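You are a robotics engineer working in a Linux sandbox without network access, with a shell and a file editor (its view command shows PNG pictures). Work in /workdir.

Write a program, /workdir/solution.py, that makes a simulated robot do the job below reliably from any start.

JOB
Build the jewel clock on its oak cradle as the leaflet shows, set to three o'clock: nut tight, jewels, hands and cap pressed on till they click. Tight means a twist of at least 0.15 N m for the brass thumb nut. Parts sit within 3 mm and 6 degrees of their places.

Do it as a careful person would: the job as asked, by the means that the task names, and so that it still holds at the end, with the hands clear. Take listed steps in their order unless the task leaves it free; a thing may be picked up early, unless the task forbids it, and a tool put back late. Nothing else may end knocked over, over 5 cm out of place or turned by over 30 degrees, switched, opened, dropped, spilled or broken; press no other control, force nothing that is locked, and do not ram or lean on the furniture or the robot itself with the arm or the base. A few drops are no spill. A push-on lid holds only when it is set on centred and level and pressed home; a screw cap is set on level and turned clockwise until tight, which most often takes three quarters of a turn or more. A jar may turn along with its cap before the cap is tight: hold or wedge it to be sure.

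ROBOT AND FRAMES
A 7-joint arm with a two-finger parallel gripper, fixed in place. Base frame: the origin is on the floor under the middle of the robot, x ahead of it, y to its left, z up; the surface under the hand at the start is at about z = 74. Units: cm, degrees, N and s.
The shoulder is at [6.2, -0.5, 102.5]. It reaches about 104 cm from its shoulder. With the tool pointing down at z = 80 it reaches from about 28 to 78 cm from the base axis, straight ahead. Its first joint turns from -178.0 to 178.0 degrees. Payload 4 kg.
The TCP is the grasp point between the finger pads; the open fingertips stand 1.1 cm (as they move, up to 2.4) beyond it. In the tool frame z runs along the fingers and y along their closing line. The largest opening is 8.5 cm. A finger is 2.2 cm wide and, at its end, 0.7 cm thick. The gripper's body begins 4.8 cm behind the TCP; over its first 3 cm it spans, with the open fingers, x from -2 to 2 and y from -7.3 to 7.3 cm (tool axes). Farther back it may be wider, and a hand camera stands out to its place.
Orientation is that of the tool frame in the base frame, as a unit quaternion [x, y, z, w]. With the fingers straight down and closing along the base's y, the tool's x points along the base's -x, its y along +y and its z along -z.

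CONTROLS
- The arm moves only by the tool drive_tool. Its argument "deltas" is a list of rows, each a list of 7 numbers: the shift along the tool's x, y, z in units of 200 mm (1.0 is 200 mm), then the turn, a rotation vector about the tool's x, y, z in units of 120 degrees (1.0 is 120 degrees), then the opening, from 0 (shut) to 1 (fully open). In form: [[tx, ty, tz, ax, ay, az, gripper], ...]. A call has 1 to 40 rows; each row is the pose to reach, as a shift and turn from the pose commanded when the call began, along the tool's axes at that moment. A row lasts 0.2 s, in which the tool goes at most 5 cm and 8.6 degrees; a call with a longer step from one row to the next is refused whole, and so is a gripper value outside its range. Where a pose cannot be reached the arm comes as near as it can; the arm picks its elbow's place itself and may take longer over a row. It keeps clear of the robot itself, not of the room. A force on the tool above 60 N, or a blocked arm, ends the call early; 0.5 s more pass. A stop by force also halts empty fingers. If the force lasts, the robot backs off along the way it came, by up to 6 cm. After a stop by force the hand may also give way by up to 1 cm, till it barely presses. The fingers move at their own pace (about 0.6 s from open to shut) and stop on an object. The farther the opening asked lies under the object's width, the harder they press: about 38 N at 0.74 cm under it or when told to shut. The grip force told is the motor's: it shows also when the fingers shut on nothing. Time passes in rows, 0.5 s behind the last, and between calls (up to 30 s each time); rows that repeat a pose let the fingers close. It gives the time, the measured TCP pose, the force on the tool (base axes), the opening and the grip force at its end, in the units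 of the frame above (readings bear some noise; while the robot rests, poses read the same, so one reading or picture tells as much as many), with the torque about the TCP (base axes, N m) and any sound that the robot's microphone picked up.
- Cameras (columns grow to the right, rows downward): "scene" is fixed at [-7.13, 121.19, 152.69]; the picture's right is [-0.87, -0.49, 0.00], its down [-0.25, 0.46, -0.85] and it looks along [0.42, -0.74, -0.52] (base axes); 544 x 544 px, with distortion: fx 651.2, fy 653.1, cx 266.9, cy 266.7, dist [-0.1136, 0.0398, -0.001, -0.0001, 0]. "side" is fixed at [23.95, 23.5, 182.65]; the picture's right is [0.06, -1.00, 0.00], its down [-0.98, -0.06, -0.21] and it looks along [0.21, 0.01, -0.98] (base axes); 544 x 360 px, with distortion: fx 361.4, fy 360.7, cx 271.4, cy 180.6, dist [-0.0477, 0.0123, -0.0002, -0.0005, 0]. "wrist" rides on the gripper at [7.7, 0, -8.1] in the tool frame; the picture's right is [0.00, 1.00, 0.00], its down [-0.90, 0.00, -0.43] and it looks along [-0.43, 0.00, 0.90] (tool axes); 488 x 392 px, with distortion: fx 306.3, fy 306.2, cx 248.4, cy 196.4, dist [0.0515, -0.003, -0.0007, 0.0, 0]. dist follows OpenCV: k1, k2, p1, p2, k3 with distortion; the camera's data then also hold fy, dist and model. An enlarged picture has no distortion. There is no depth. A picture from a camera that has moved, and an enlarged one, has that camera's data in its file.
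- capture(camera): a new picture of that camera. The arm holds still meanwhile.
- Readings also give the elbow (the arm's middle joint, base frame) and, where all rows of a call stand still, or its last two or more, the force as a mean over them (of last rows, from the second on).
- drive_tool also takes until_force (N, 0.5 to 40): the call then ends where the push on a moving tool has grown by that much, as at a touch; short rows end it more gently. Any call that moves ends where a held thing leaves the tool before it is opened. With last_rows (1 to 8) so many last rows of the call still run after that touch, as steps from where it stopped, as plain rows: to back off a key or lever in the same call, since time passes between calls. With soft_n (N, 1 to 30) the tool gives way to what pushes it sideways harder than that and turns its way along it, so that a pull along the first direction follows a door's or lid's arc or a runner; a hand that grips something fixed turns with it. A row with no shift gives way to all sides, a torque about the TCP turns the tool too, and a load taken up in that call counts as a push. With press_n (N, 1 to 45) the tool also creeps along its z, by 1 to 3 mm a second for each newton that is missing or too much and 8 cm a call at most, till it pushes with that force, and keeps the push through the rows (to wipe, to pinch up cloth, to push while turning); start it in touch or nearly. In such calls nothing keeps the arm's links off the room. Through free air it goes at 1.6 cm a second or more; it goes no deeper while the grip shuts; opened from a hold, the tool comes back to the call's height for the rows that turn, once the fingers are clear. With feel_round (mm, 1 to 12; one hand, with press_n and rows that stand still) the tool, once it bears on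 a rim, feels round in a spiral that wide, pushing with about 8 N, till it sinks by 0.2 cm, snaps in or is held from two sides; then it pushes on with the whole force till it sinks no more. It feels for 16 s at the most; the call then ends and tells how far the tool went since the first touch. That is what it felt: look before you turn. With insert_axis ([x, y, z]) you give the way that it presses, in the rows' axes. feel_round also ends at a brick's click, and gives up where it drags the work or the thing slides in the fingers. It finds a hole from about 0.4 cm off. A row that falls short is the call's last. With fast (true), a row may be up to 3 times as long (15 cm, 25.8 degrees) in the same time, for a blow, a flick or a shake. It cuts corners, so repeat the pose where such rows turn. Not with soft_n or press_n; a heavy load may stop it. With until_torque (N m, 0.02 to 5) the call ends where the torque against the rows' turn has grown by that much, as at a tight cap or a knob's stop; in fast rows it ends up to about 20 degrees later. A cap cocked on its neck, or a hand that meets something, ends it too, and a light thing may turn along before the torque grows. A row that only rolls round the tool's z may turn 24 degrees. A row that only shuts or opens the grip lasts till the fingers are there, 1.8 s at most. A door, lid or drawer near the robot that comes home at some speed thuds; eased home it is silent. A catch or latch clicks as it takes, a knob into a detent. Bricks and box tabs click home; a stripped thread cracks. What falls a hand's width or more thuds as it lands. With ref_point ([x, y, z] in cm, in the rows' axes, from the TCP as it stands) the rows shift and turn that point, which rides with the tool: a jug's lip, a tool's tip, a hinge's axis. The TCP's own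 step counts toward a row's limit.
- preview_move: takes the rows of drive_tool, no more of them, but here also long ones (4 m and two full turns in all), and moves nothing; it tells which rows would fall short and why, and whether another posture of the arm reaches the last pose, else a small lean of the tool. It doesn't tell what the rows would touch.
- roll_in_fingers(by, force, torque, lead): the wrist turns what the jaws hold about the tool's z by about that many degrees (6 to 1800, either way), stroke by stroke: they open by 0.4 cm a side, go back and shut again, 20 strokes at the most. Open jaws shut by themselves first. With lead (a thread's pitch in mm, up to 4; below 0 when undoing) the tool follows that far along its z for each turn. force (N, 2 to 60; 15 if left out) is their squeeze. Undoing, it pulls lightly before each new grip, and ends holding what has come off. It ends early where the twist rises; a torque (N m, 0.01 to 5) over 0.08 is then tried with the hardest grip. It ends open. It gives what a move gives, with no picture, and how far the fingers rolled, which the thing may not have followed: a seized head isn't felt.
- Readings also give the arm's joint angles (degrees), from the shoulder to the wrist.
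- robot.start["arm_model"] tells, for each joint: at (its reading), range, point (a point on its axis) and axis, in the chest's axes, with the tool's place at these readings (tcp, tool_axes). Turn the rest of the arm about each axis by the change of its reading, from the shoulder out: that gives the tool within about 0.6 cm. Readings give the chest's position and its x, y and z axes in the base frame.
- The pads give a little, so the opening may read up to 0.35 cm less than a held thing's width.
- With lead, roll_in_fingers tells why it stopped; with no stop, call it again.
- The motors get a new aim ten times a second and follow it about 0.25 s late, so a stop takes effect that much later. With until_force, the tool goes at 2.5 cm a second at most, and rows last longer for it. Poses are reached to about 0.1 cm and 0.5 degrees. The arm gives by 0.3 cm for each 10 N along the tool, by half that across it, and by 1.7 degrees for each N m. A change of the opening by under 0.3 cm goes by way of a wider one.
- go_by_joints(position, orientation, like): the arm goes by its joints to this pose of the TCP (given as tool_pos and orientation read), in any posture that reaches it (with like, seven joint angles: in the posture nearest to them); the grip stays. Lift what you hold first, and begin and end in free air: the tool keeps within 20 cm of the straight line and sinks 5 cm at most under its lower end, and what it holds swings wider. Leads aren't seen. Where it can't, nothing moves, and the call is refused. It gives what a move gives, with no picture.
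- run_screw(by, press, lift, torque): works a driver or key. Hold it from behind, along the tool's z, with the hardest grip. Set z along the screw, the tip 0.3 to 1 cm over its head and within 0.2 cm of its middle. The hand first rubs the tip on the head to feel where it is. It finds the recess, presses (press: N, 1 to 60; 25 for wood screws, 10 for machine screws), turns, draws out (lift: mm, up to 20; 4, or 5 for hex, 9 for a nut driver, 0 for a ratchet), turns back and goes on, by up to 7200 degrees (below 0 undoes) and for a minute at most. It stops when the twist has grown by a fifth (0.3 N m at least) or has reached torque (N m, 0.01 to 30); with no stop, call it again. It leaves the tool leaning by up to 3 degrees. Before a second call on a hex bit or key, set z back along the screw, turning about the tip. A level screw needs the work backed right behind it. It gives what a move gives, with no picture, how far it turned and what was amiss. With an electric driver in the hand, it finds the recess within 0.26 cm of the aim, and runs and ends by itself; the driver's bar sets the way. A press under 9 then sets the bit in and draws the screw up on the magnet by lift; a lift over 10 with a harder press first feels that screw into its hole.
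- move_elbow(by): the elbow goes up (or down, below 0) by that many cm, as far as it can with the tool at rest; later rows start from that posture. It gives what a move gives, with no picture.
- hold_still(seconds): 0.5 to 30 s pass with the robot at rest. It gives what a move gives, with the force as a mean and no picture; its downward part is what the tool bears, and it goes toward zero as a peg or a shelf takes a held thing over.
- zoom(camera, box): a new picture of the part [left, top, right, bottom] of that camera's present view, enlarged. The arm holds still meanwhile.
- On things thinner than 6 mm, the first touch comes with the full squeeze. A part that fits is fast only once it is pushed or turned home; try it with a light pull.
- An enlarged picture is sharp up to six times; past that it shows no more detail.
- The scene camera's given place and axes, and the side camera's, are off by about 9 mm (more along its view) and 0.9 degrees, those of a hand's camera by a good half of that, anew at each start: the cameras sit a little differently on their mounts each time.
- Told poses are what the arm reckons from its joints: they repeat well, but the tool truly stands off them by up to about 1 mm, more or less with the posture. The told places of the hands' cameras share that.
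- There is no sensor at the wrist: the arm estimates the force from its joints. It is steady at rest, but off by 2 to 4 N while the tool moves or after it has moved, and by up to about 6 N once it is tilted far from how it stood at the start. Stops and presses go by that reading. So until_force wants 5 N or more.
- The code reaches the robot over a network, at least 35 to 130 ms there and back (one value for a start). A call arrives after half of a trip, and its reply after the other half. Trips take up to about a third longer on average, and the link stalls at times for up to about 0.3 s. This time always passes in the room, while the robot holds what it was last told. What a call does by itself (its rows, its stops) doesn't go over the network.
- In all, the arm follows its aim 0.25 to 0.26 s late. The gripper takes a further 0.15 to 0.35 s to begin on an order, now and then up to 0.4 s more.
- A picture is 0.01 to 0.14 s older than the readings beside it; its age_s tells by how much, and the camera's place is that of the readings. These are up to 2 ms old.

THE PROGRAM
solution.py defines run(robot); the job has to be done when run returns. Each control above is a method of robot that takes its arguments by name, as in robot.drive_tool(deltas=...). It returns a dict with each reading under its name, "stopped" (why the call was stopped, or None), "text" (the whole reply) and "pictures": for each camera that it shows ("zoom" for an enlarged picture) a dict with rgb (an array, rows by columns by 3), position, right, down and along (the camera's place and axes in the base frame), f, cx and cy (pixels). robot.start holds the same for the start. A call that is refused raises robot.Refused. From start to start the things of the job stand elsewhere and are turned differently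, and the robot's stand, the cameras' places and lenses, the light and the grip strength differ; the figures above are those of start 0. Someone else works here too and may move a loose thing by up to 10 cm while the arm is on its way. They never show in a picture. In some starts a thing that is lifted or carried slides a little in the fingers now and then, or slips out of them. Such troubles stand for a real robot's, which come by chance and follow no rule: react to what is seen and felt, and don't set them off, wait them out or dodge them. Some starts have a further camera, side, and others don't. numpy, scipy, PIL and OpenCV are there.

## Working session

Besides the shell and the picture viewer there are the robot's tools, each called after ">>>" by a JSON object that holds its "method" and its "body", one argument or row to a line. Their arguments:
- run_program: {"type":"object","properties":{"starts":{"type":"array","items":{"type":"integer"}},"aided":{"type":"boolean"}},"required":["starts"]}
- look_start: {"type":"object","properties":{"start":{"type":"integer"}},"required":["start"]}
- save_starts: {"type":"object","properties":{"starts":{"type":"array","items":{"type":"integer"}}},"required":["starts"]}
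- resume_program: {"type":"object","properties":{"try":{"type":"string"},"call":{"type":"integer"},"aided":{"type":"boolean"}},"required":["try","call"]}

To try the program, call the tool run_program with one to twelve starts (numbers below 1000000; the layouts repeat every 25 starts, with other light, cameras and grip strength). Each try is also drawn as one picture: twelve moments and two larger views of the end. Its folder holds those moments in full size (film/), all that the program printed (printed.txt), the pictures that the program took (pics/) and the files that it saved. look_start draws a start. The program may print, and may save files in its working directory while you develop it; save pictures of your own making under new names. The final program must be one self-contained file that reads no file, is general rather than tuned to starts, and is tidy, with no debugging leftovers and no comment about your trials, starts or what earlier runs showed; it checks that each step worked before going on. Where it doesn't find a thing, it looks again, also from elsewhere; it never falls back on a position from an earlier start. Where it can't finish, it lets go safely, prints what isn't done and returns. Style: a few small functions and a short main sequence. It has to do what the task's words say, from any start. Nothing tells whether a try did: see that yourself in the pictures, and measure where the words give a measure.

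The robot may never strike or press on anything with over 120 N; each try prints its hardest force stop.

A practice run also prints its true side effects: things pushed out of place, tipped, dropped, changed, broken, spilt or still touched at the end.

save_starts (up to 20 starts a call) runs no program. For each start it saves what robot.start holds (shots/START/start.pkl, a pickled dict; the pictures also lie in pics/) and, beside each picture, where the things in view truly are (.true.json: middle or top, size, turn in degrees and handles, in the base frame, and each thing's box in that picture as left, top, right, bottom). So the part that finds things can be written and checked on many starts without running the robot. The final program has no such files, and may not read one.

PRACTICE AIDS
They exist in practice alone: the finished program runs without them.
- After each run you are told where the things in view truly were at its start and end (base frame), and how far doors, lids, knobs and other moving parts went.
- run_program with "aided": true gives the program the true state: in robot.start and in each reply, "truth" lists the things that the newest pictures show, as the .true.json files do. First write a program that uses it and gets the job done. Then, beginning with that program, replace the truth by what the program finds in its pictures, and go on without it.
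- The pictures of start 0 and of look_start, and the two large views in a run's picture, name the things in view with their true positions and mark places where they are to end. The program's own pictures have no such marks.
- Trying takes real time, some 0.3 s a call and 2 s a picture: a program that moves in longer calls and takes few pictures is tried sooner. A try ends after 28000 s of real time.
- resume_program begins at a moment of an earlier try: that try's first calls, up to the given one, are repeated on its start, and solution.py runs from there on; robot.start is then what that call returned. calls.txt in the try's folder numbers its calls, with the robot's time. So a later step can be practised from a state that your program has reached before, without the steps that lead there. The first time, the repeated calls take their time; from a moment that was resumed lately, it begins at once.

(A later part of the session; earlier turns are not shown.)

>>> {"method": "run_program", "body": {
  "starts": [62,63,64,65,66,67,68,69,70,71,72,73]
}}

```text
start 62: the program ran to its end; ended at 978 s after 683 calls; force stops 0; side effects: none; picture: runs/038_start62/film.png
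truly, at the start (base frame, cm): black clock movement middle [30.7, 40.4, 78.5], turned -125.0 degrees; red rubber ring middle [20.5, 54.4, 76.1], turned -45.0 degrees; cream clock face middle [34.9, 68.7, 75.7], turned -51.0 degrees; silver washer middle [16.3, 58.7, 76.1], turned -45.0 degrees; brass thumb nut middle [24.2, 56.1, 75.3], turned 69.0 degrees; red jewel middle [73.2, 17.7, 75.7], turned 50.0 degrees; orange jewel middle [60.1, 20.1, 75.7], turned -62.0 degrees; yellow jewel middle [68.1, 50.0, 74.8], turned 87.0 degrees; green jewel middle [62.7, 23.8, 75.7], turned -29.0 degrees; blue jewel middle [80.5, 29.3, 75.7], turned 146.0 degrees; purple jewel middle [28.2, 47.9, 75.7], turned 77.0 degrees; red jewel middle [35.6, 34.6, 75.7], turned -20.0 degrees; orange jewel middle [59.1, 13.7, 75.7], turned 80.0 degrees; yellow jewel middle [69.9, 25.1, 75.7], turned -90.0 degrees; green jewel middle [56.3, 23.2, 75.7], turned -66.0 degrees; blue jewel middle [67.3, 41.9, 75.7], turned -66.0 degrees
truly, at the end (base frame, cm): black clock movement middle [46.7, 45.9, 79.2], turned -46.0 degrees; red rubber ring middle [46.2, 45.3, 77.3], turned -68.0 degrees; cream clock face middle [46.8, 45.9, 78.3], turned -44.0 degrees; silver washer middle [46.1, 45.3, 79.3], turned -66.0 degrees; brass thumb nut middle [46.1, 45.3, 79.9], turned 12.0 degrees; red jewel middle [41.2, 40.2, 78.9], turned 29.0 degrees; orange jewel middle [53.0, 47.2, 78.9], turned 14.0 degrees; yellow jewel middle [53.0, 43.5, 78.9], turned -179.0 degrees; green jewel middle [41.0, 50.2, 78.9], turned 1.0 degrees; blue jewel middle [44.2, 52.1, 78.9], turned -177.0 degrees; purple jewel middle [44.4, 38.4, 78.9], turned 47.0 degrees; red jewel middle [51.1, 50.4, 78.9], turned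 -19.0 degrees; orange jewel middle [39.3, 43.4, 78.9], turned 150.0 degrees; yellow jewel middle [39.2, 47.0, 78.9], turned -43.0 degrees; green jewel middle [51.2, 40.3, 78.9], turned -59.0 degrees; blue jewel middle [48.1, 38.4, 78.9], turned -60.0 degrees
The clock is built and shows three o'clock.

start 63: the program ran to its end; ended at 1042 s after 719 calls; force stops 0; side effects: none; picture: runs/038_start63/film.png
truly, at the start (base frame, cm): black clock movement middle [32.1, 30.5, 78.5], turned -38.0 degrees; red rubber ring middle [24.0, 43.8, 76.1], turned -45.0 degrees; cream clock face middle [32.8, 58.3, 75.7], turned -45.0 degrees; silver washer middle [19.8, 48.1, 76.1], turned -45.0 degrees; brass thumb nut middle [18.6, 54.4, 75.3], turned 45.0 degrees; red jewel middle [83.4, 12.5, 75.7], turned -113.0 degrees; orange jewel middle [34.8, 24.7, 74.8], turned 174.0 degrees; yellow jewel middle [70.0, 31.1, 75.7], turned -174.0 degrees; green jewel middle [44.7, 15.2, 74.8], turned 53.0 degrees; blue jewel middle [56.6, 0.3, 74.8], turned 118.0 degrees; purple jewel middle [69.0, -1.0, 75.7], turned -103.0 degrees; red jewel middle [78.3, 9.5, 75.7], turned -95.0 degrees; orange jewel middle [50.0, 14.8, 75.7], turned 45.0 degrees; yellow jewel middle [68.0, 11.3, 75.7], turned 101.0 degrees; green jewel middle [37.0, 20.6, 74.8], turned 1.0 degrees; blue jewel middle [71.7, 4.0, 75.7], turned 67.0 degrees
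truly, at the end (base frame, cm): black clock movement middle [50.2, 35.2, 79.2], turned -46.0 degrees; red rubber ring middle [49.6, 34.7, 77.3], turned -74.0 degrees; cream clock face middle [50.2, 35.2, 78.3], turned -45.0 degrees; silver washer middle [49.6, 34.6, 79.3], turned -69.0 degrees; brass thumb nut middle [49.6, 34.7, 79.9], turned -24.0 degrees; red jewel middle [44.6, 29.6, 78.9], turned -120.0 degrees; orange jewel middle [42.7, 32.8, 78.9], turned -134.0 degrees; yellow jewel middle [42.8, 36.5, 78.9], turned -153.0 degrees; green jewel middle [44.6, 39.6, 78.9], turned 60.0 degrees; blue jewel middle [47.8, 41.5, 78.9], turned 165.0 degrees; purple jewel middle [51.5, 41.5, 78.9], turned -105.0 degrees; red jewel middle [54.6, 39.6, 78.9], turned -62.0 degrees; orange jewel middle [56.5, 36.4, 78.9], turned 120.0 degrees; yellow jewel middle [56.5, 32.7, 78.9], turned 149.0 degrees; green jewel middle [54.6, 29.6, 78.9], turned 3.0 degrees; blue jewel middle [51.4, 27.7, 78.9], turned 104.0 degrees
red jewel at 6: it slipped out of the fingers
The clock is built and shows three o'clock.

start 64: the program ran to its end; ended at 931 s after 664 calls; force stops 0; side effects: none; picture: runs/038_start64/film.png
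truly, at the start (base frame, cm): black clock movement middle [42.6, 18.2, 78.4], turned -83.0 degrees; red rubber ring middle [48.0, 29.0, 76.1], turned -90.0 degrees; cream clock face middle [64.4, 33.0, 75.7], turned -90.0 degrees; silver washer middle [48.0, 35.0, 76.1], turned -90.0 degrees; brass thumb nut middle [48.3, 51.8, 74.4], turned -42.0 degrees; red jewel middle [73.9, -14.8, 75.7], turned 146.0 degrees; orange jewel middle [40.5, -6.8, 75.0], turned -94.0 degrees; yellow jewel middle [42.2, -21.0, 74.8], turned 157.0 degrees; green jewel middle [60.1, -9.8, 75.7], turned -142.0 degrees; blue jewel middle [68.9, -33.7, 75.7], turned 164.0 degrees; purple jewel middle [73.0, 10.0, 75.7], turned 2.0 degrees; red jewel middle [69.4, -9.6, 75.7], turned 95.0 degrees; orange jewel middle [47.5, -4.5, 75.7], turned -148.0 degrees; yellow jewel middle [54.8, -34.1, 75.7], turned 38.0 degrees; green jewel middle [42.3, 10.8, 74.8], turned 25.0 degrees; blue jewel middle [49.4, -10.3, 75.7], turned -12.0 degrees
truly, at the end (base frame, cm): black clock movement middle [60.5, 4.6, 79.2], turned -91.0 degrees; red rubber ring middle [59.7, 4.6, 77.3], turned -116.0 degrees; cream clock face middle [60.5, 4.5, 78.3], turned -90.0 degrees; silver washer middle [59.7, 4.5, 79.3], turned -134.0 degrees; brass thumb nut middle [59.7, 4.6, 79.9], turned -121.0 degrees; red jewel middle [52.5, 4.4, 78.9], turned 150.0 degrees; orange jewel middle [65.8, 1.0, 78.9], turned 46.0 degrees; yellow jewel middle [56.0, 10.6, 78.9], turned -179.0 degrees; green jewel middle [59.6, 11.6, 78.9], turned -112.0 degrees; blue jewel middle [63.1, 10.7, 78.9], turned -150.0 degrees; purple jewel middle [65.8, 8.1, 78.9], turned -60.0 degrees; red jewel middle [66.7, 4.6, 78.9],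 turned 121.0 degrees; orange jewel middle [53.5, 8.0, 78.9], turned -106.0 degrees; yellow jewel middle [63.2, -1.6, 78.9], turned 77.0 degrees; green jewel middle [59.7, -2.6, 78.9], turned 28.0 degrees; blue jewel middle [56.1, -1.7, 78.9], turned 1.0 degrees
The clock is built and shows three o'clock.

start 65: the program ran to its end; ended at 1052 s after 738 calls; force stops 0; side effects: none; picture: runs/038_start65/film.png
truly, at the start (base frame, cm): black clock movement middle [26.7, 42.7, 78.5], turned 170.0 degrees; red rubber ring middle [13.4, 61.5, 76.1], turned -45.0 degrees; cream clock face middle [19.3, 77.3, 75.7], turned 41.0 degrees; silver washer middle [9.2, 65.8, 76.1], turned -45.0 degrees; brass thumb nut middle [35.3, 72.6, 75.3], turned -19.0 degrees; red jewel middle [50.9, 42.9, 75.7], turned 137.0 degrees; orange jewel middle [70.2, 25.2, 74.8], turned 99.0 degrees; yellow jewel middle [51.0, 21.6, 75.7], turned -63.0 degrees; green jewel middle [52.1, 35.7, 75.7], turned 94.0 degrees; blue jewel middle [56.9, 49.7, 75.7], turned -105.0 degrees; purple jewel middle [64.4, 40.4, 75.7], turned 42.0 degrees; red jewel middle [54.9, 39.7, 75.7], turned -100.0 degrees; orange jewel middle [41.8, 24.9, 75.0], turned -47.0 degrees; yellow jewel middle [40.5, 30.5, 75.7], turned 89.0 degrees; green jewel middle [20.9, 49.4, 75.7], turned -135.0 degrees; blue jewel middle [48.1, 18.5, 74.8], turned -157.0 degrees
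truly, at the end (base frame, cm): black clock movement middle [39.6, 52.6, 79.2], turned -46.0 degrees; red rubber ring middle [39.0, 52.0, 77.3], turned -99.0 degrees; cream clock face middle [39.6, 52.7, 78.3], turned -44.0 degrees; silver washer middle [39.0, 52.0, 79.3], turned -74.0 degrees; brass thumb nut middle [39.0, 52.1, 79.9], turned -53.0 degrees; red jewel middle [43.9, 57.1, 78.9], turned 151.0 degrees; orange jewel middle [32.2, 50.1, 78.9], turned -119.0 degrees; yellow jewel middle [32.1, 53.8, 78.9], turned -29.0 degrees; green jewel middle [33.9, 57.0, 78.9], turned 120.0 degrees; blue jewel middle [40.9, 45.2, 78.9], turned -104.0 degrees; purple jewel middle [37.2, 45.1, 78.9], turned 45.0 degrees; red jewel middle [34.0, 46.9, 78.9], turned -143.0 degrees; orange jewel middle [45.8, 54.0, 78.9], turned 61.0 degrees; yellow jewel middle [45.9, 50.3, 78.9], turned 106.0 degrees; green jewel middle [44.1, 47.1, 78.9], turned -164.0 degrees; blue jewel middle [37.0, 58.8, 78.9], turned -149.0 degrees
purple jewel at 11: it slipped out of the fingers
The clock is built and shows three o'clock.

start 66: the program ran to its end; ended at 952 s after 668 calls; force stops 0; side effects: none; picture: runs/038_start66/film.png
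truly, at the start (base frame, cm): black clock movement middle [7.5, 61.9, 78.5], turned -162.0 degrees; red rubber ring middle [17.0, 50.9, 76.1], turned -45.0 degrees; cream clock face middle [25.7, 65.3, 75.7], turned -45.0 degrees; silver washer middle [12.7, 55.2, 76.1], turned -45.0 degrees; brass thumb nut middle [15.4, 41.8, 74.4], turned 48.0 degrees; red jewel middle [50.3, 8.5, 75.0], turned -44.0 degrees; orange jewel middle [41.7, 57.8, 75.7], turned 42.0 degrees; yellow jewel middle [75.0, 18.8, 75.7], turned 174.0 degrees; green jewel middle [62.7, 39.2, 75.7], turned 69.0 degrees; blue jewel middle [55.2, 18.5, 75.7], turned 97.0 degrees; purple jewel middle [27.9, 29.6, 74.8], turned -55.0 degrees; red jewel middle [68.0, 16.6, 75.7], turned 145.0 degrees; orange jewel middle [44.8, 13.0, 74.8], turned -161.0 degrees; yellow jewel middle [37.6, 22.1, 74.8], turned 132.0 degrees; green jewel middle [61.3, 24.7, 75.7], turned 110.0 degrees; blue jewel middle [66.3, 24.5, 75.7], turned -37.0 degrees
truly, at the end (base frame, cm): black clock movement middle [43.1, 42.4, 79.2], turned -46.0 degrees; red rubber ring middle [42.5, 41.8, 77.3], turned -77.0 degrees; cream clock face middle [43.2, 42.5, 78.3], turned -45.0 degrees; silver washer middle [42.5, 41.8, 79.3], turned -90.0 degrees; brass thumb nut middle [42.5, 41.8, 79.9], turned -13.0 degrees; red jewel middle [37.5, 36.8, 78.9], turned -26.0 degrees; orange jewel middle [35.7, 40.0, 78.9], turned 45.0 degrees; yellow jewel middle [35.7, 43.7, 78.9], turned -133.0 degrees; green jewel middle [47.5, 36.8, 78.9], turned 78.0 degrees; blue jewel middle [40.7, 48.7, 78.9], turned 140.0 degrees; purple jewel middle [44.4, 48.7, 78.9], turned -119.0 degrees; red jewel middle [47.5, 46.8, 78.9], turned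 -175.0 degrees; orange jewel middle [49.4, 43.7, 78.9], turned -89.0 degrees; yellow jewel middle [49.4, 40.0, 78.9], turned 134.0 degrees; green jewel middle [37.5, 46.9, 78.9], turned 136.0 degrees; blue jewel middle [44.3, 35.0, 78.9], turned -13.0 degrees
hour hand: the fingers missed it
The clock is built and shows three o'clock.

start 67: the program ran to its end; ended at 1236 s after 808 calls; force stops 0; side effects: none; picture: runs/038_start67/film.png
truly, at the start (base frame, cm): black clock movement middle [31.3, 53.3, 78.5], turned -45.0 degrees; red rubber ring middle [24.0, 58.0, 76.1], turned -45.0 degrees; cream clock face middle [32.8, 72.4, 75.7], turned -45.0 degrees; silver washer middle [19.8, 62.2, 76.1], turned -45.0 degrees; brass thumb nut middle [31.7, 43.4, 75.1], turned 137.0 degrees; red jewel middle [68.8, 21.3, 75.7], turned 36.0 degrees; orange jewel middle [40.7, 32.9, 74.8], turned -2.0 degrees; yellow jewel middle [51.9, 29.1, 75.7], turned -103.0 degrees; green jewel middle [85.7, 30.5, 75.7], turned 141.0 degrees; blue jewel middle [65.2, 11.9, 75.7], turned 156.0 degrees; purple jewel middle [58.4, 23.9, 75.7], turned -137.0 degrees; red jewel middle [60.1, 10.9, 74.8], turned 167.0 degrees; orange jewel middle [71.4, 16.8, 75.7], turned 125.0 degrees; yellow jewel middle [44.9, 37.0, 75.7], turned 146.0 degrees; green jewel middle [60.0, 59.7, 75.7], turned -27.0 degrees; blue jewel middle [61.1, 36.6, 75.7], turned 144.0 degrees
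truly, at the end (base frame, cm): black clock movement middle [50.1, 49.4, 79.2], turned -46.0 degrees; red rubber ring middle [49.6, 48.9, 77.3], turned -73.0 degrees; cream clock face middle [50.2, 49.5, 78.3], turned -44.0 degrees; silver washer middle [49.6, 48.9, 79.3], turned -68.0 degrees; brass thumb nut middle [49.5, 48.9, 79.9], turned 114.0 degrees; red jewel middle [54.6, 53.9, 78.9], turned 76.0 degrees; orange jewel middle [42.8, 46.9, 78.9], turned 46.0 degrees; yellow jewel middle [56.5, 47.1, 78.9], turned -74.0 degrees; green jewel middle [44.5, 53.8, 78.9], turned -179.0 degrees; blue jewel middle [47.7, 55.7, 78.9], turned -164.0 degrees; purple jewel middle [47.8, 41.9, 78.9], turned -137.0 degrees; red jewel middle [44.6, 43.7, 78.9], turned 152.0 degrees; orange jewel middle [56.4, 50.7, 78.9], turned -165.0 degrees; yellow jewel middle [42.7, 50.6, 78.9], turned 162.0 degrees; green jewel middle [54.7, 43.9, 78.9], turned -14.0 degrees; blue jewel middle [51.5, 42.0, 78.9], turned 150.0 degrees
minute hand: the fingers missed it
minute hand: the fingers missed it
cap: it has been moved
The clock is built and shows three o'clock.

start 68: the program ran to its end; ended at 958 s after 691 calls; force stops 0; side effects: none; picture: runs/038_start68/film.png
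truly, at the start (base frame, cm): black clock movement middle [29.9, 51.8, 78.5], turned -147.0 degrees; red rubber ring middle [17.0, 50.9, 76.1], turned -45.0 degrees; cream clock face middle [22.5, 66.9, 75.7], turned 48.0 degrees; silver washer middle [12.7, 55.2, 76.1], turned -45.0 degrees; brass thumb nut middle [11.7, 45.6, 74.4], turned -71.0 degrees; red jewel middle [35.0, 22.0, 74.8], turned -146.0 degrees; orange jewel middle [47.2, 23.1, 75.7], turned 125.0 degrees; yellow jewel middle [62.1, 42.6, 75.7], turned 137.0 degrees; green jewel middle [40.7, 16.7, 74.8], turned -99.0 degrees; blue jewel middle [74.3, 18.0, 75.7], turned -76.0 degrees; purple jewel middle [76.3, 22.3, 75.7], turned 29.0 degrees; red jewel middle [33.1, 33.1, 75.7], turned 100.0 degrees; orange jewel middle [56.4, 16.8, 75.7], turned 50.0 degrees; yellow jewel middle [70.1, 22.2, 75.7], turned -158.0 degrees; green jewel middle [54.0, 12.0, 75.7], turned -162.0 degrees; blue jewel middle [63.4, 23.8, 75.7], turned 132.0 degrees
truly, at the end (base frame, cm): black clock movement middle [43.2, 42.3, 79.2], turned -46.0 degrees; red rubber ring middle [42.6, 41.7, 77.3], turned -79.0 degrees; cream clock face middle [43.2, 42.4, 78.3], turned -44.0 degrees; silver washer middle [42.6, 41.7, 79.3], turned -83.0 degrees; brass thumb nut middle [42.6, 41.8, 79.9], turned -131.0 degrees; red jewel middle [37.7, 36.6, 78.9], turned -178.0 degrees; orange jewel middle [49.5, 43.6, 78.9], turned 180.0 degrees; yellow jewel middle [49.5, 40.0, 78.9], turned -164.0 degrees; green jewel middle [37.5, 46.7, 78.9], turned -73.0 degrees; blue jewel middle [40.7, 48.5, 78.9], turned -29.0 degrees; purple jewel middle [40.9, 34.8, 78.9], turned 45.0 degrees; red jewel middle [47.6, 46.8, 78.9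], turned 105.0 degrees; orange jewel middle [35.8, 39.8, 78.9], turned 121.0 degrees; yellow jewel middle [35.7, 43.5, 78.9], turned -103.0 degrees; green jewel middle [47.7, 36.8, 78.9], turned -134.0 degrees; blue jewel middle [44.5, 34.9, 78.9], turned 150.0 degrees
The clock is built and shows three o'clock.

start 69: the program ran to its end; ended at 894 s after 655 calls; force stops 0; side effects: none; picture: runs/038_start69/film.png
truly, at the start (base frame, cm): black clock movement middle [34.9, 42.7, 78.5], turned -45.0 degrees; red rubber ring middle [27.6, 47.4, 76.1], turned -45.0 degrees; cream clock face middle [36.3, 61.8, 75.7], turned -45.0 degrees; silver washer middle [23.3, 51.6, 76.1], turned -45.0 degrees; brass thumb nut middle [14.1, 68.0, 74.4], turned -108.0 degrees; red jewel middle [65.3, 17.7, 75.7], turned -98.0 degrees; orange jewel middle [85.8, 26.1, 75.7], turned 7.0 degrees; yellow jewel middle [34.4, 32.3, 74.8], turned -137.0 degrees; green jewel middle [69.0, 25.5, 75.7], turned 55.0 degrees; blue jewel middle [40.4, 24.5, 74.8], turned -178.0 degrees; purple jewel middle [48.4, 53.7, 75.7], turned 119.0 degrees; red jewel middle [64.3, 31.4, 75.7], turned -173.0 degrees; orange jewel middle [35.9, 28.5, 74.8], turned 153.0 degrees; yellow jewel middle [62.1, 25.7, 75.7], turned -139.0 degrees; green jewel middle [56.7, 10.0, 74.8], turned -82.0 degrees; blue jewel middle [46.9, 49.1, 75.7], turned 51.0 degrees
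truly, at the end (base frame, cm): black clock movement middle [53.6, 39.0, 79.2], turned -45.0 degrees; red rubber ring middle [53.1, 38.4, 77.3], turned -63.0 degrees; cream clock face middle [53.7, 39.0, 78.3], turned -45.0 degrees; silver washer middle [53.1, 38.4, 79.3], turned -74.0 degrees; brass thumb nut middle [53.0, 38.4, 79.9], turned -166.0 degrees; red jewel middle [48.1, 33.3, 78.9], turned -119.0 degrees; orange jewel middle [59.9, 40.2, 78.9], turned -23.0 degrees; yellow jewel middle [46.2, 40.1, 78.9], turned -121.0 degrees; green jewel middle [58.1, 33.4, 78.9], turned 75.0 degrees; blue jewel middle [51.2, 45.2, 78.9], turned -163.0 degrees; purple jewel middle [51.3, 31.5, 78.9], turned 106.0 degrees; red jewel middle [58.1, 43.4, 78.9], turned -179.0 degrees; orange jewel middle [46.2, 36.5, 78.9], turned 180.0 degrees; yellow jewel middle [59.9, 36.5, 78.9], turned -105.0 degrees; green jewel middle [48.0, 43.3, 78.9], turned -75.0 degrees; blue jewel middle [55.0, 31.5, 78.9], turned -15.0 degrees
The clock is built and shows three o'clock.

start 70: the program ran to its end; ended at 1042 s after 741 calls; force stops 0; side effects: none; picture: runs/038_start70/film.png
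truly, at the start (base frame, cm): black clock movement middle [35.6, 42.3, 78.5], turned -112.0 degrees; red rubber ring middle [24.0, 43.8, 76.1], turned -45.0 degrees; cream clock face middle [32.1, 62.4, 75.7], turned 143.0 degrees; silver washer middle [19.8, 48.1, 76.1], turned -45.0 degrees; brass thumb nut middle [44.1, 47.6, 75.3], turned 119.0 degrees; red jewel middle [62.1, -4.8, 74.8], turned 35.0 degrees; orange jewel middle [68.4, 14.1, 75.7], turned -75.0 degrees; yellow jewel middle [81.1, 22.3, 75.7], turned 31.0 degrees; green jewel middle [73.9, 26.2, 75.7], turned 87.0 degrees; blue jewel middle [55.2, 12.5, 75.7], turned 31.0 degrees; purple jewel middle [67.4, 34.6, 75.7], turned 58.0 degrees; red jewel middle [82.1, 10.8, 75.7], turned 150.0 degrees; orange jewel middle [41.2, 15.8, 74.8], turned 14.0 degrees; yellow jewel middle [41.5, 26.0, 75.7], turned 167.0 degrees; green jewel middle [37.9, 21.2, 75.0], turned -45.0 degrees; blue jewel middle [63.9, 19.8, 75.7], turned -150.0 degrees
truly, at the end (base frame, cm): black clock movement middle [50.3, 35.4, 79.2], turned -46.0 degrees; red rubber ring middle [49.7, 34.9, 77.3], turned -70.0 degrees; cream clock face middle [50.4, 35.4, 78.3], turned -44.0 degrees; silver washer middle [49.7, 34.8, 79.3], turned -64.0 degrees; brass thumb nut middle [49.7, 34.8, 79.9], turned 90.0 degrees; red jewel middle [44.8, 29.7, 78.9], turned 135.0 degrees; orange jewel middle [42.9, 32.9, 78.9], turned 0.0 degrees; yellow jewel middle [42.9, 36.5, 78.9], turned 61.0 degrees; green jewel middle [44.7, 39.7, 78.9], turned 121.0 degrees; blue jewel middle [47.8, 41.6, 78.9], turned 60.0 degrees; purple jewel middle [51.5, 41.7, 78.9], turned 31.0 degrees; red jewel middle [54.7, 39.9, 78.9], turned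 -179.0 degrees; orange jewel middle [56.6, 36.7, 78.9], turned 77.0 degrees; yellow jewel middle [56.6, 33.0, 78.9], turned -165.0 degrees; green jewel middle [54.8, 29.8, 78.9], turned -15.0 degrees; blue jewel middle [51.7, 27.9, 78.9], turned -134.0 degrees
red jewel at 6: it slipped out of the fingers
The clock is built and shows three o'clock.

start 71: the program ran to its end; ended at 1125 s after 749 calls; force stops 0; side effects: none; picture: runs/038_start71/film.png
truly, at the start (base frame, cm): black clock movement middle [27.8, 49.7, 78.5], turned -45.0 degrees; red rubber ring middle [20.5, 54.4, 76.1], turned -45.0 degrees; cream clock face middle [29.3, 68.9, 75.7], turned -45.0 degrees; silver washer middle [16.3, 58.7, 76.1], turned -45.0 degrees; brass thumb nut middle [17.7, 46.9, 74.4], turned -158.0 degrees; red jewel middle [57.5, 35.1, 75.7], turned 36.0 degrees; orange jewel middle [53.0, 16.7, 75.7], turned -17.0 degrees; yellow jewel middle [56.8, 10.0, 74.8], turned 3.0 degrees; green jewel middle [46.8, 17.4, 74.8], turned -108.0 degrees; blue jewel middle [70.0, 39.0, 75.7], turned -62.0 degrees; purple jewel middle [63.7, 39.0, 75.7], turned -160.0 degrees; red jewel middle [35.4, 34.4, 75.7], turned 6.0 degrees; orange jewel middle [68.0, 8.1, 75.0], turned 59.0 degrees; yellow jewel middle [52.3, 24.0, 75.7], turned -121.0 degrees; green jewel middle [76.1, 29.3, 75.7], turned -73.0 degrees; blue jewel middle [27.2, 35.2, 74.8], turned 145.0 degrees
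truly, at the end (base frame, cm): black clock movement middle [46.5, 46.0, 79.2], turned -46.0 degrees; red rubber ring middle [45.9, 45.4, 77.3], turned -66.0 degrees; cream clock face middle [46.5, 46.0, 78.3], turned -45.0 degrees; silver washer middle [45.9, 45.4, 79.3], turned -66.0 degrees; brass thumb nut middle [45.9, 45.4, 79.9], turned 133.0 degrees; red jewel middle [50.9, 50.4, 78.9], turned 60.0 degrees; orange jewel middle [52.8, 47.2, 78.9], turned 59.0 degrees; yellow jewel middle [39.0, 47.2, 78.9], turned 31.0 degrees; green jewel middle [40.9, 50.4, 78.9], turned -15.0 degrees; blue jewel middle [47.7, 38.5, 78.9], turned -45.0 degrees; purple jewel middle [47.7, 52.3, 78.9], turned 166.0 degrees; red jewel middle [40.9, 40.4, 78.9], turned -45.0 degrees; orange jewel middle [39.0, 43.6, 78.9], turned -120.0 degrees; yellow jewel middle [52.8, 43.6, 78.9], turned -92.0 degrees; green jewel middle [50.9, 40.4, 78.9], turned -61.0 degrees; blue jewel middle [44.1, 52.3, 78.9], turned 121.0 degrees
The clock is built and shows three o'clock.

start 72: the program ran to its end; ended at 1094 s after 744 calls; force stops 0; side effects: none; picture: runs/038_start72/film.png
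truly, at the start (base frame, cm): black clock movement middle [13.0, 63.9, 78.3], turned 167.0 degrees; red rubber ring middle [27.6, 54.4, 76.1], turned -45.0 degrees; cream clock face middle [36.3, 68.9, 75.7], turned -45.0 degrees; silver washer middle [23.3, 58.7, 76.1], turned -45.0 degrees; brass thumb nut middle [19.0, 59.1, 75.3], turned -42.0 degrees; red jewel middle [41.5, 37.4, 75.7], turned 125.0 degrees; orange jewel middle [69.0, 33.0, 75.7], turned 77.0 degrees; yellow jewel middle [82.3, 32.7, 75.7], turned -75.0 degrees; green jewel middle [68.7, 9.0, 75.7], turned 164.0 degrees; blue jewel middle [75.2, 12.9, 75.7], turned 1.0 degrees; purple jewel middle [68.7, 42.6, 75.7], turned 27.0 degrees; red jewel middle [72.8, 21.8, 75.7], turned -167.0 degrees; orange jewel middle [60.5, 10.5, 74.8], turned 153.0 degrees; yellow jewel middle [62.6, 19.7, 75.7], turned -39.0 degrees; green jewel middle [42.3, 30.1, 74.8], turned -116.0 degrees; blue jewel middle [51.1, 27.6, 75.7], turned -143.0 degrees
truly, at the end (base frame, cm): black clock movement middle [53.7, 45.8, 79.2], turned -47.0 degrees; red rubber ring middle [53.0, 45.1, 77.3], turned -65.0 degrees; cream clock face middle [53.7, 45.8, 78.3], turned -45.0 degrees; silver washer middle [53.0, 45.1, 79.3], turned -66.0 degrees; brass thumb nut middle [53.1, 45.2, 79.9], turned -115.0 degrees; red jewel middle [58.1, 50.1, 78.9], turned 120.0 degrees; orange jewel middle [59.9, 46.9, 78.9], turned 136.0 degrees; yellow jewel middle [59.9, 43.3, 78.9], turned -30.0 degrees; green jewel middle [58.0, 40.1, 78.9], turned -169.0 degrees; blue jewel middle [51.2, 52.0, 78.9], turned 30.0 degrees; purple jewel middle [51.2, 38.3, 78.9], turned -1.0 degrees; red jewel middle [48.0, 40.1, 78.9],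 turned 178.0 degrees; orange jewel middle [46.2, 43.3, 78.9], turned -150.0 degrees; yellow jewel middle [46.2, 47.0, 78.9], turned 1.0 degrees; green jewel middle [48.0, 50.2, 78.9], turned -105.0 degrees; blue jewel middle [54.9, 38.3, 78.9], turned -134.0 degrees
movement: it has been moved
The clock is built and shows three o'clock.

start 73: the program ran to its end; ended at 990 s after 724 calls; force stops 0; side effects: none; picture: runs/038_start73/film.png
truly, at the start (base frame, cm): black clock movement middle [32.9, 42.0, 78.5], turned -34.0 degrees; red rubber ring middle [24.0, 58.0, 76.1], turned -45.0 degrees; cream clock face middle [37.6, 68.4, 75.7], turned -47.0 degrees; silver washer middle [19.8, 62.2, 76.1], turned -45.0 degrees; brass thumb nut middle [24.1, 48.4, 74.4], turned 71.0 degrees; red jewel middle [60.4, 42.7, 75.7], turned -167.0 degrees; orange jewel middle [81.2, 34.2, 75.7], turned -163.0 degrees; yellow jewel middle [55.9, 16.4, 74.8], turned 0.0 degrees; green jewel middle [40.0, 38.3, 75.7], turned -174.0 degrees; blue jewel middle [50.8, 21.1, 74.8], turned -180.0 degrees; purple jewel middle [68.4, 31.0, 75.7], turned 128.0 degrees; red jewel middle [85.3, 29.3, 75.7], turned -12.0 degrees; orange jewel middle [55.1, 24.7, 75.7], turned -142.0 degrees; yellow jewel middle [73.8, 47.0, 75.7], turned 126.0 degrees; green jewel middle [42.1, 29.2, 74.8], turned -123.0 degrees; blue jewel middle [65.5, 22.9, 75.7], turned -21.0 degrees
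truly, at the end (base frame, cm): black clock movement middle [50.2, 49.5, 79.2], turned -46.0 degrees; red rubber ring middle [49.6, 49.0, 77.3], turned -66.0 degrees; cream clock face middle [50.3, 49.5, 78.3], turned -44.0 degrees; silver washer middle [49.7, 48.9, 79.3], turned -74.0 degrees; brass thumb nut middle [49.6, 48.9, 79.9], turned 25.0 degrees; red jewel middle [44.7, 43.8, 78.9], turned -164.0 degrees; orange jewel middle [42.8, 47.0, 78.9], turned -119.0 degrees; yellow jewel middle [56.6, 47.2, 78.9], turned 46.0 degrees; green jewel middle [54.8, 43.9, 78.9], turned -180.0 degrees; blue jewel middle [51.6, 42.1, 78.9], turned -164.0 degrees; purple jewel middle [51.4, 55.8, 78.9], turned 106.0 degrees; red jewel middle [54.6, 54.0, 78.9], turned 16.0 degrees; orange jewel middle [56.5, 50.8, 78.9], turned -74.0 degrees; yellow jewel middle [42.8, 50.6, 78.9], turned 153.0 degrees; green jewel middle [44.6, 53.8, 78.9], turned -120.0 degrees; blue jewel middle [47.7, 55.7, 78.9], turned 16.0 degrees
The clock is built and shows three o'clock.
```

```bash
cd /workdir; ls runs/038_start62 runs/038_start62/film; ls runs/038_start62/pics | tail -5; cat hv.py; python3 hv.py 038
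```

```text
runs/038_start62:
calls.txt
film
film.png
log.pkl
pics
printed.txt
solution.py
trace.txt

runs/038_start62/film:
00_0s.png
01_39s.png
02_80s.png
03_127s.png
04_181s.png
05_255s.png
06_319s.png
07_440s.png
08_605s.png
09_746s.png
10_874s.png
11_978s.png
732_zoom.png
734_zoom.json
734_zoom.png
736_zoom.json
736_zoom.png
# independent check of the hands in the last two pictures of a run
import sys
from ofl import *
from multiprocessing import Pool
def job(run):
    L,S=load(run); ck=S.get('ck',{0:dict(bench=None)}); b=ck[max(ck)]['bench']
    es=[e for e in L if e['tag']=='review'][-2:]
    if len(es)<2: return run+' no review',[]
    vs=[view(e) for e in es]
    C=track(vs,FACE,[b['clock']],0.5,SLIDE)[0]; out=run[5:]; ims=[(255*(bgr(v)/255)**0.7).astype(np.uint8) for v in vs]
    for part in PARTS[::-1][:3]:
        seat=C@part.seat
        T=best_fit(vs,part.shape,search(vs,part.shape,[seat@pose(turn=a*Z) for a in range(0,360 if part.folds else 1,2)],0.3,0.3)[:5],LEVEL)
        r=rel(T,seat); out+=f' | {part.name} {support(vs,part.shape,T)[0]:.2f} xy {norm(r[:2]):.2f} z {r[2]:.2f}'+(f' yaw {r[5]:.1f}' if part.folds else '')
        draw(ims[0],vs[0],part.shape,seat)
        for v in vs: v.covers.append((part.shape,T))
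    cv2.putText(ims[0],run[5:],(30,16),0,0.6,(255,255,255),2)
    return out,ims[:1]
runs=[r for a in sys.argv[1:] for r in sorted(glob.glob(f'runs/{a}*'))]
with Pool(2) as P: R=P.map(job,runs)
for o,_ in R: print(o)
sheet([i for _,ims in R for i in ims],'v/show.png',4,0.6)
038_start62 | cap 0.75 xy 0.04 z 0.00 | minute hand 0.78 xy 0.05 z -0.01 yaw 0.0 | hour hand 0.74 xy 0.06 z 0.01 yaw 0.4
038_start63 | cap 0.81 xy 0.07 z -0.00 | minute hand 0.77 xy 0.07 z 0.01 yaw -0.0 | hour hand 0.74 xy 0.08 z 0.01 yaw 0.1
038_start64 | cap 0.78 xy 0.07 z 0.06 | minute hand 0.79 xy 0.07 z 0.06 yaw -0.2 | hour hand 0.74 xy 0.08 z 0.08 yaw -0.1
038_start65 | cap 0.70 xy 0.04 z 0.11 | minute hand 0.75 xy 0.04 z 0.10 yaw -0.3 | hour hand 0.70 xy 0.04 z 0.10 yaw -0.1
038_start66 | cap 0.78 xy 0.08 z 0.15 | minute hand 0.79 xy 0.08 z 0.16 yaw -0.1 | hour hand 0.75 xy 0.08 z 0.13 yaw -0.3
038_start67 | cap 0.74 xy 0.08 z 0.05 | minute hand 0.75 xy 0.09 z 0.05 yaw -0.1 | hour hand 0.72 xy 0.09 z 0.04 yaw -0.1
038_start68 | cap 0.75 xy 0.04 z -0.01 | minute hand 0.76 xy 0.06 z -0.01 yaw 0.3 | hour hand 0.72 xy 0.06 z -0.03 yaw -0.4
038_start69 | cap 0.81 xy 0.09 z 0.02 | minute hand 0.78 xy 0.09 z 0.02 yaw -0.1 | hour hand 0.75 xy 0.09 z 0.01 yaw -0.1
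038_start70 | cap 0.78 xy 0.08 z -0.00 | minute hand 0.79 xy 0.08 z -0.01 yaw 0.2 | hour hand 0.74 xy 0.09 z 0.03 yaw -0.2
038_start71 | cap 0.78 xy 0.04 z 0.04 | minute hand 0.77 xy 0.04 z 0.06 yaw -0.3 | hour hand 0.76 xy 0.04 z 0.03 yaw -0.2
038_start72 | cap 0.77 xy 0.04 z 0.00 | minute hand 0.75 xy 0.04 z 0.01 yaw 0.3 | hour hand 0.73 xy 0.05 z -0.01 yaw 0.2
038_start73 | cap 0.78 xy 0.09 z 0.01 | minute hand 0.79 xy 0.11 z -0.01 yaw -0.2 | hour hand 0.78 xy 0.10 z 0.02 yaw 0.3
```

View /workdir/runs/038_start67/film.png

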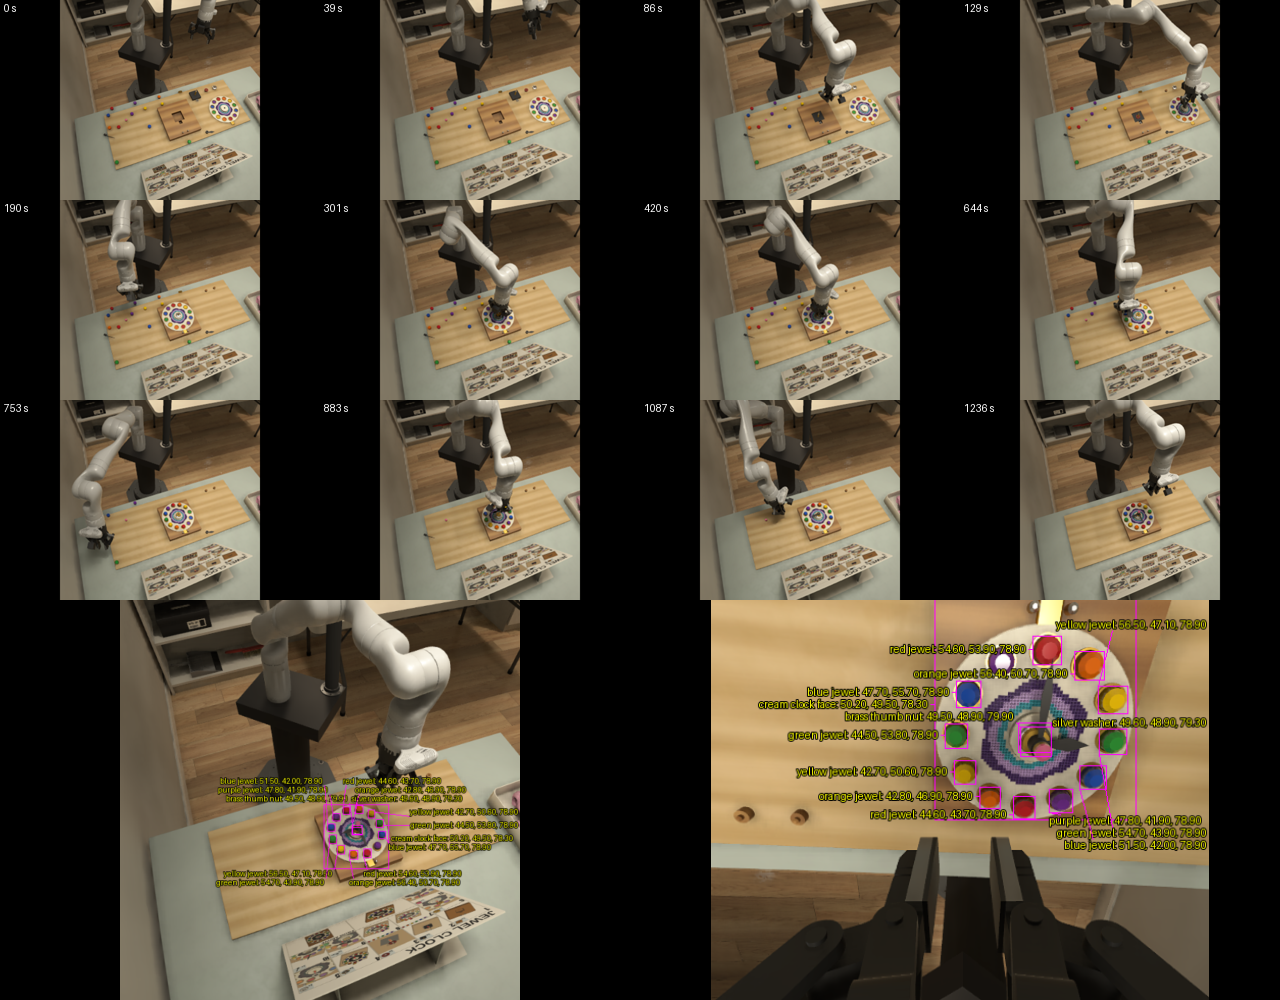

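View /workdir/v/show.png

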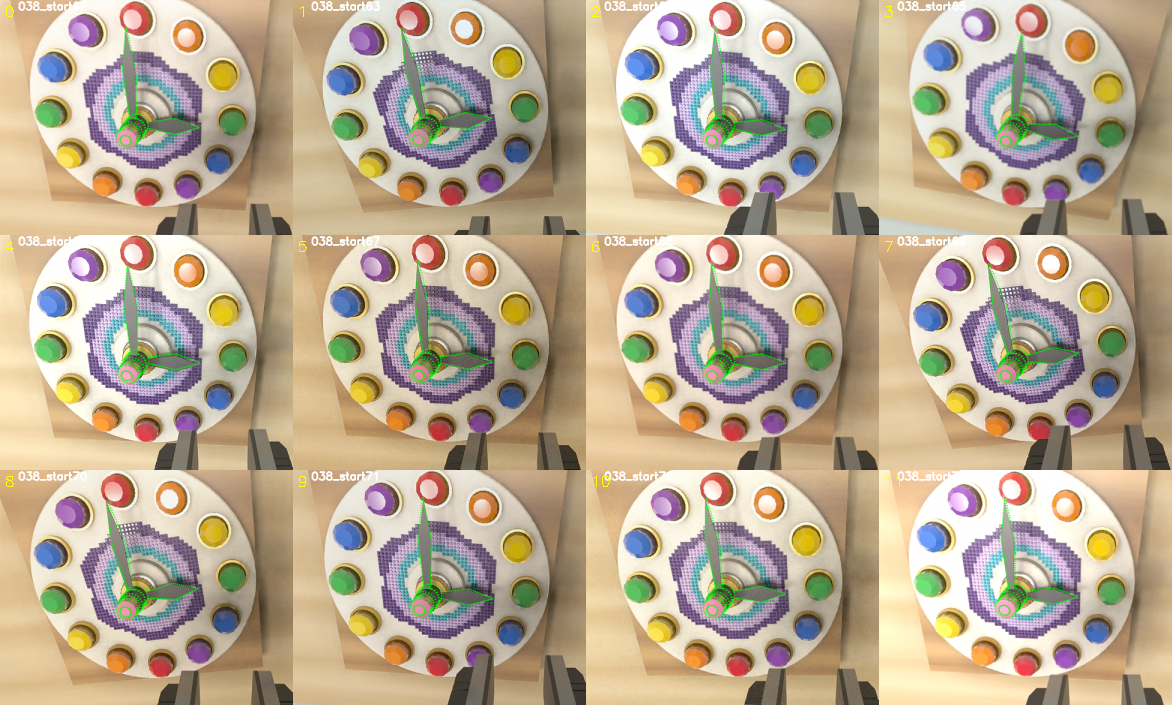

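```bash
cd /workdir && for r in runs/038_*; do echo "$r $(grep -c 'heard: snap' $r/trace.txt) snaps, pops $(grep -c 'pop' $r/trace.txt), unwind $(grep -c UNWIND $r/trace.txt), strokes $(grep -c '] stroke' $r/trace.txt) $(grep '] tight' $r/trace.txt | cut -c1-150)"; done; awk -F'[][]' '$2>=690' runs/038_start67/trace.txt | cut -c1-170 | head -70; grep -n -B6 -A14 "TROUBLE" runs/038_start66/trace.txt | cut -c1-170
```

```text
runs/038_start62 15 snaps, pops 0, unwind 0, strokes 11 [339] tight [2.23 2.41 2.3  2.3  2.41 2.23] 24.3 0.21
runs/038_start63 15 snaps, pops 0, unwind 0, strokes 11 [337] tight [2.4  2.24 2.37 2.37 2.24 2.4 ] 40.8 0.16
runs/038_start64 15 snaps, pops 0, unwind 0, strokes 11 [335] tight [2.25 2.4  2.33 2.33 2.4  2.25] 30.3 0.33
runs/038_start65 15 snaps, pops 0, unwind 0, strokes 11 [358] tight [2.41 2.38 2.31 2.41 2.24 2.38] 21.4 0.2
runs/038_start66 15 snaps, pops 0, unwind 0, strokes 11 [333] tight [2.39 2.23 2.36 2.36 2.23 2.39] 39.4 0.08
runs/038_start67 15 snaps, pops 0, unwind 0, strokes 11 [369] tight [2.36 2.36 2.29 2.39 2.29 2.36 2.36 2.29 2.39] 28.9 0.18
runs/038_start68 15 snaps, pops 0, unwind 0, strokes 11 [388] tight [2.32 2.32 2.4  2.24 2.4  2.32] 25.4 -0.07
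runs/038_start69 15 snaps, pops 0, unwind 0, strokes 11 [360] tight [2.37 2.37 2.28 2.39 2.28 2.37] 24.7 0.13
runs/038_start70 15 snaps, pops 0, unwind 0, strokes 11 [339] tight [2.24 2.4  2.32 2.32 2.4  2.24] 19.9 -0.2
runs/038_start71 15 snaps, pops 0, unwind 0, strokes 11 [348] tight [2.33 2.28 2.4  2.23 2.35] 36.3 0.47
runs/038_start72 15 snaps, pops 0, unwind 0, strokes 11 [404] tight [2.35 2.35 2.29 2.41 2.29 2.35 2.35 2.23 2.41] 33.9 0.18
runs/038_start73 15 snaps, pops 0, unwind 0, strokes 11 [413] tight [2.41 2.33 2.29 2.41 2.29 2.37] 27.6 0.36
[692] grip 0.87 29.3
[693] TROUBLE minute hand the fingers missed it
[700] try 1.04 [ -4.33 -40.67  -1.9 ]
[704] hub 0.67 [0.42 0.27]
[704] recognise minute hand True 0.72 [ -3.49 -41.09  -2.63 -56.65 -78.61  49.68]
[709] hub 0.63 [0.4  0.28 0.26 0.28]
[709] recognise minute hand True 0.66 [ -3.46 -41.09  -2.58 -62.65 -81.01  51.58]
[709] hold none
[709] hold none
[709] rescue 1.64 -60.0 15 1.04
[711] above 0.67 [-0.02 -0.01 -0.    0.03 -0.09 -0.01] [-0.04 -0.05  0.02 -0.05  0.07 -0.05]
[714] grip 0.87 28.3
[715] spot -2.85 15.0 [ -8.15 -18.22   0.21] 70.25
[720] down F [0.2, -0.2, 2.8] Tz 0.11 w 0.87 
[723] == turned minute hand 1094.4 J3 -35.4
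[723] try 3.14 [ -8.  -18.   -1.9]
[729] hub 0.81 [0.28 0.25]
[729] recognise minute hand True 0.8 [ -8.55 -18.15  -1.8  -41.4   90.12 -93.37]
[734] hub 0.8 [0.27 0.25 0.29 0.31]
[734] recognise minute hand True 0.75 [ -8.54 -18.17  -1.77 -40.77  91.35 -92.39]
[734] hold none
[734] hold 2.12 1.97 [np.float64(83.38366853734169), 70] -15.93 -20.28
[736] above 0.82 [ 0.02 -0.   -0.03 -0.02 -0.14  0.01] [-0.01 -0.03  0.   -0.01  0.11 -0.02]
[739] grip 1.61 29.1
[740] spot 0.54 55.0 [ -1.25 -19.69   0.18] 0.0
[742] down F [-3.9, 0.3, 5.8] Tz -0.28 w 1.52 
[745] == turned minute hand 1144.1 J3 -11.1
[745] try 3.14 [  0.  -20.   -1.9]
[749] hub 0.82 [0.49 0.31]
[749] recognise minute hand True 0.9 [   0.06  -20.04   -2.59    1.26   -2.86 -100.14]
[749] hold 0.56 0.56 [22.5, 0] 0.0 -63.75
[751] above 0.82 [-0.01 -0.03 -0.    0.   -0.   -0.09] [-0.01 -0.02 -0.01  0.24 -0.08 -0.19]
[754] grip 1.49 28.5
[758] in hand 0.59 [-0.01  0.05  0.   -0.79 -1.31 -0.  ] 1.49
[758] mark 0.7 [ 0.   -0.02 -0.    0.   -0.   -0.02]
[760] in F [-2.4, -2.3, 5.6] Tz 0.09 w 1.49 heard: snap
[760] gap -0.0 [-0.01 -0.06]
[762] let go F [-1.8, 0.3, 1.3] Tz 0.11 w 2.33 
[767] seated minute hand 0.79 [-0.03  0.    0.03 -0.08 -0.1  -0.07]
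[767] runout [-0.06  0.07  0.  ]
[767] == next cap 1177.6 J3 1.4
[767] try 0.89 [ -8.67 -28.    -1.9 ]
[771] recognise cap True 0.77 [ -8.74 -28.11  -2.49   0.01   0.02  -1.09]
[771] hold 0.61 0.06 [np.float64(340.1979882243787), 0] 0.0 -6.66
[773] above 0.08 [-0.56 -0.27  0.   -0.   -0.    0.  ] [ 0.01 -0.02  0.01 -0.08 -0.11  0.05]
[773] TROUBLE cap it has been moved
[780] try 1.65 [ -9.5 -37.   -1.9]
[784] recognise cap True 0.81 [ -9.73 -36.97  -2.6    0.07  -0.05  -0.  ]
[784] hold 0.61 0.02 [np.float64(327.9242931554353), 0] 0.0 0.89
[786] above 0.74 [-0.02  0.    0.   -0.   -0.   -0.  ] [ 0.   -0.03 -0.02 -0.06  0.01  0.1 ]
[789] grip 1.33 29.2
[793] in hand 0.7 [-0.04  0.07 -0.06  0.08 -0.05  0.  ] 1.33
[793] mark 0.71 [-0.02 -0.01 -0.    0.   -0.    0.  ]
[795] in F [-0.3, -0.6, 1.7] Tz 0.1 w 1.33 stopped in row 7: FORCE
[795] gap 0.09 [ 0.02 -0.06]
[796] push 12 F [-0.9, 0.3, 1.1] Tz 0.14 w 1.33 heard: snap|stopped in row 8: FORCE
[796] gap -0.02 [-0.   -0.06]
[797] let go F [-0.7, 0.7, 0.4] Tz 0.13 w 2.11 
[802] seated cap 0.74 [ 0.03 -0.01  0.03 -0.06 -0.06 -0.06]
[802] == review 1228.6 J3 5.0
[806] review cap 0.74 [ 0.02 -0.01  0.05  0.1 ]
[806] review minute hand 0.75 [ 0.01 -0.    0.05 -0.05]
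[806] review hour hand 0.72 [-0.    0.02  0.04 -0.15]
[806] review purple jewel at 11 0.83 [ 0.01  0.01  0.04 -0.55]
[806] review blue jewel at 10 0.77 [-0.    0.02  0.06 -0.27]
[806] review green jewel at 9 0.77 [-0.02  0.02  0.05 -0.54]
[806] review yellow jewel at 8 0.77 [-0.04  0.02  0.05 -0.33]
[806] review orange jewel at 7 0.79 [-0.06  0.02  0.03 -0.3 ]
[806] review red jewel at 6 0.8 [-0.07 -0.    0.01  0.82]
[806] review purple jewel at 5 0.82 [-0.08 -0.03  0.   -0.75]
248-[571] try 1.26 [ 12.5  -23.83  -1.9 ]
249-[575] hub 0.8 [0.57 0.28]
250-[575] recognise hour hand True 0.87 [  12.44  -24.07   -2.42    1.      0.2  -122.8 ]
251-[575] hold 0.56 1.03 [22.5, 0] 0.0 -83.45
252-[577] above 0.86 [-0.06 -0.07  0.    0.   -0.    0.3 ] [-0.05  0.01 -0.04 -0.11 -0.03 -0.14]
253-[580] grip 0.0 32.6
254:[581] TROUBLE hour hand the fingers missed it
255-[588] try 1.88 [  6.5  -29.67  -1.9 ]
256-[592] hub 0.81 [0.56 0.3 ]
257-[592] recognise hour hand True 0.89 [   6.44  -29.76   -2.44    0.71    0.15 -118.11]
258-[592] hold 0.56 0.96 [22.5, 0] 0.0 -72.72
259-[594] above 0.87 [-0.03 -0.07  0.    0.   -0.    0.19] [-0.01  0.    0.   -0.17  0.03 -0.1 ]
260-[597] grip 1.49 40.8
261-[601] in hand 0.66 [ 0.19  0.04 -0.27 -0.66  4.88 -0.06] 1.49
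262-[601] mark 0.61 [-0.   -0.04  0.   -0.    0.    0.19]
263-[603] in F [-0.6, -1.7, 4.3] Tz -0.04 w 1.49 heard: snap|stopped in row 16: FORCE
264-[603] gap 0.25 [ 0.04 -0.1 ]
265-[604] let go F [-0.3, 0.8, 2.1] Tz -0.01 w 2.29 
266-[609] seated hour hand 0.76 [-0.   -0.02  0.21  0.22  0.18 -0.44]
267-[609] runout [-0.03 -0.01  0.  ]
268-[609] == next minute hand 865.5 J3 -16.2
```

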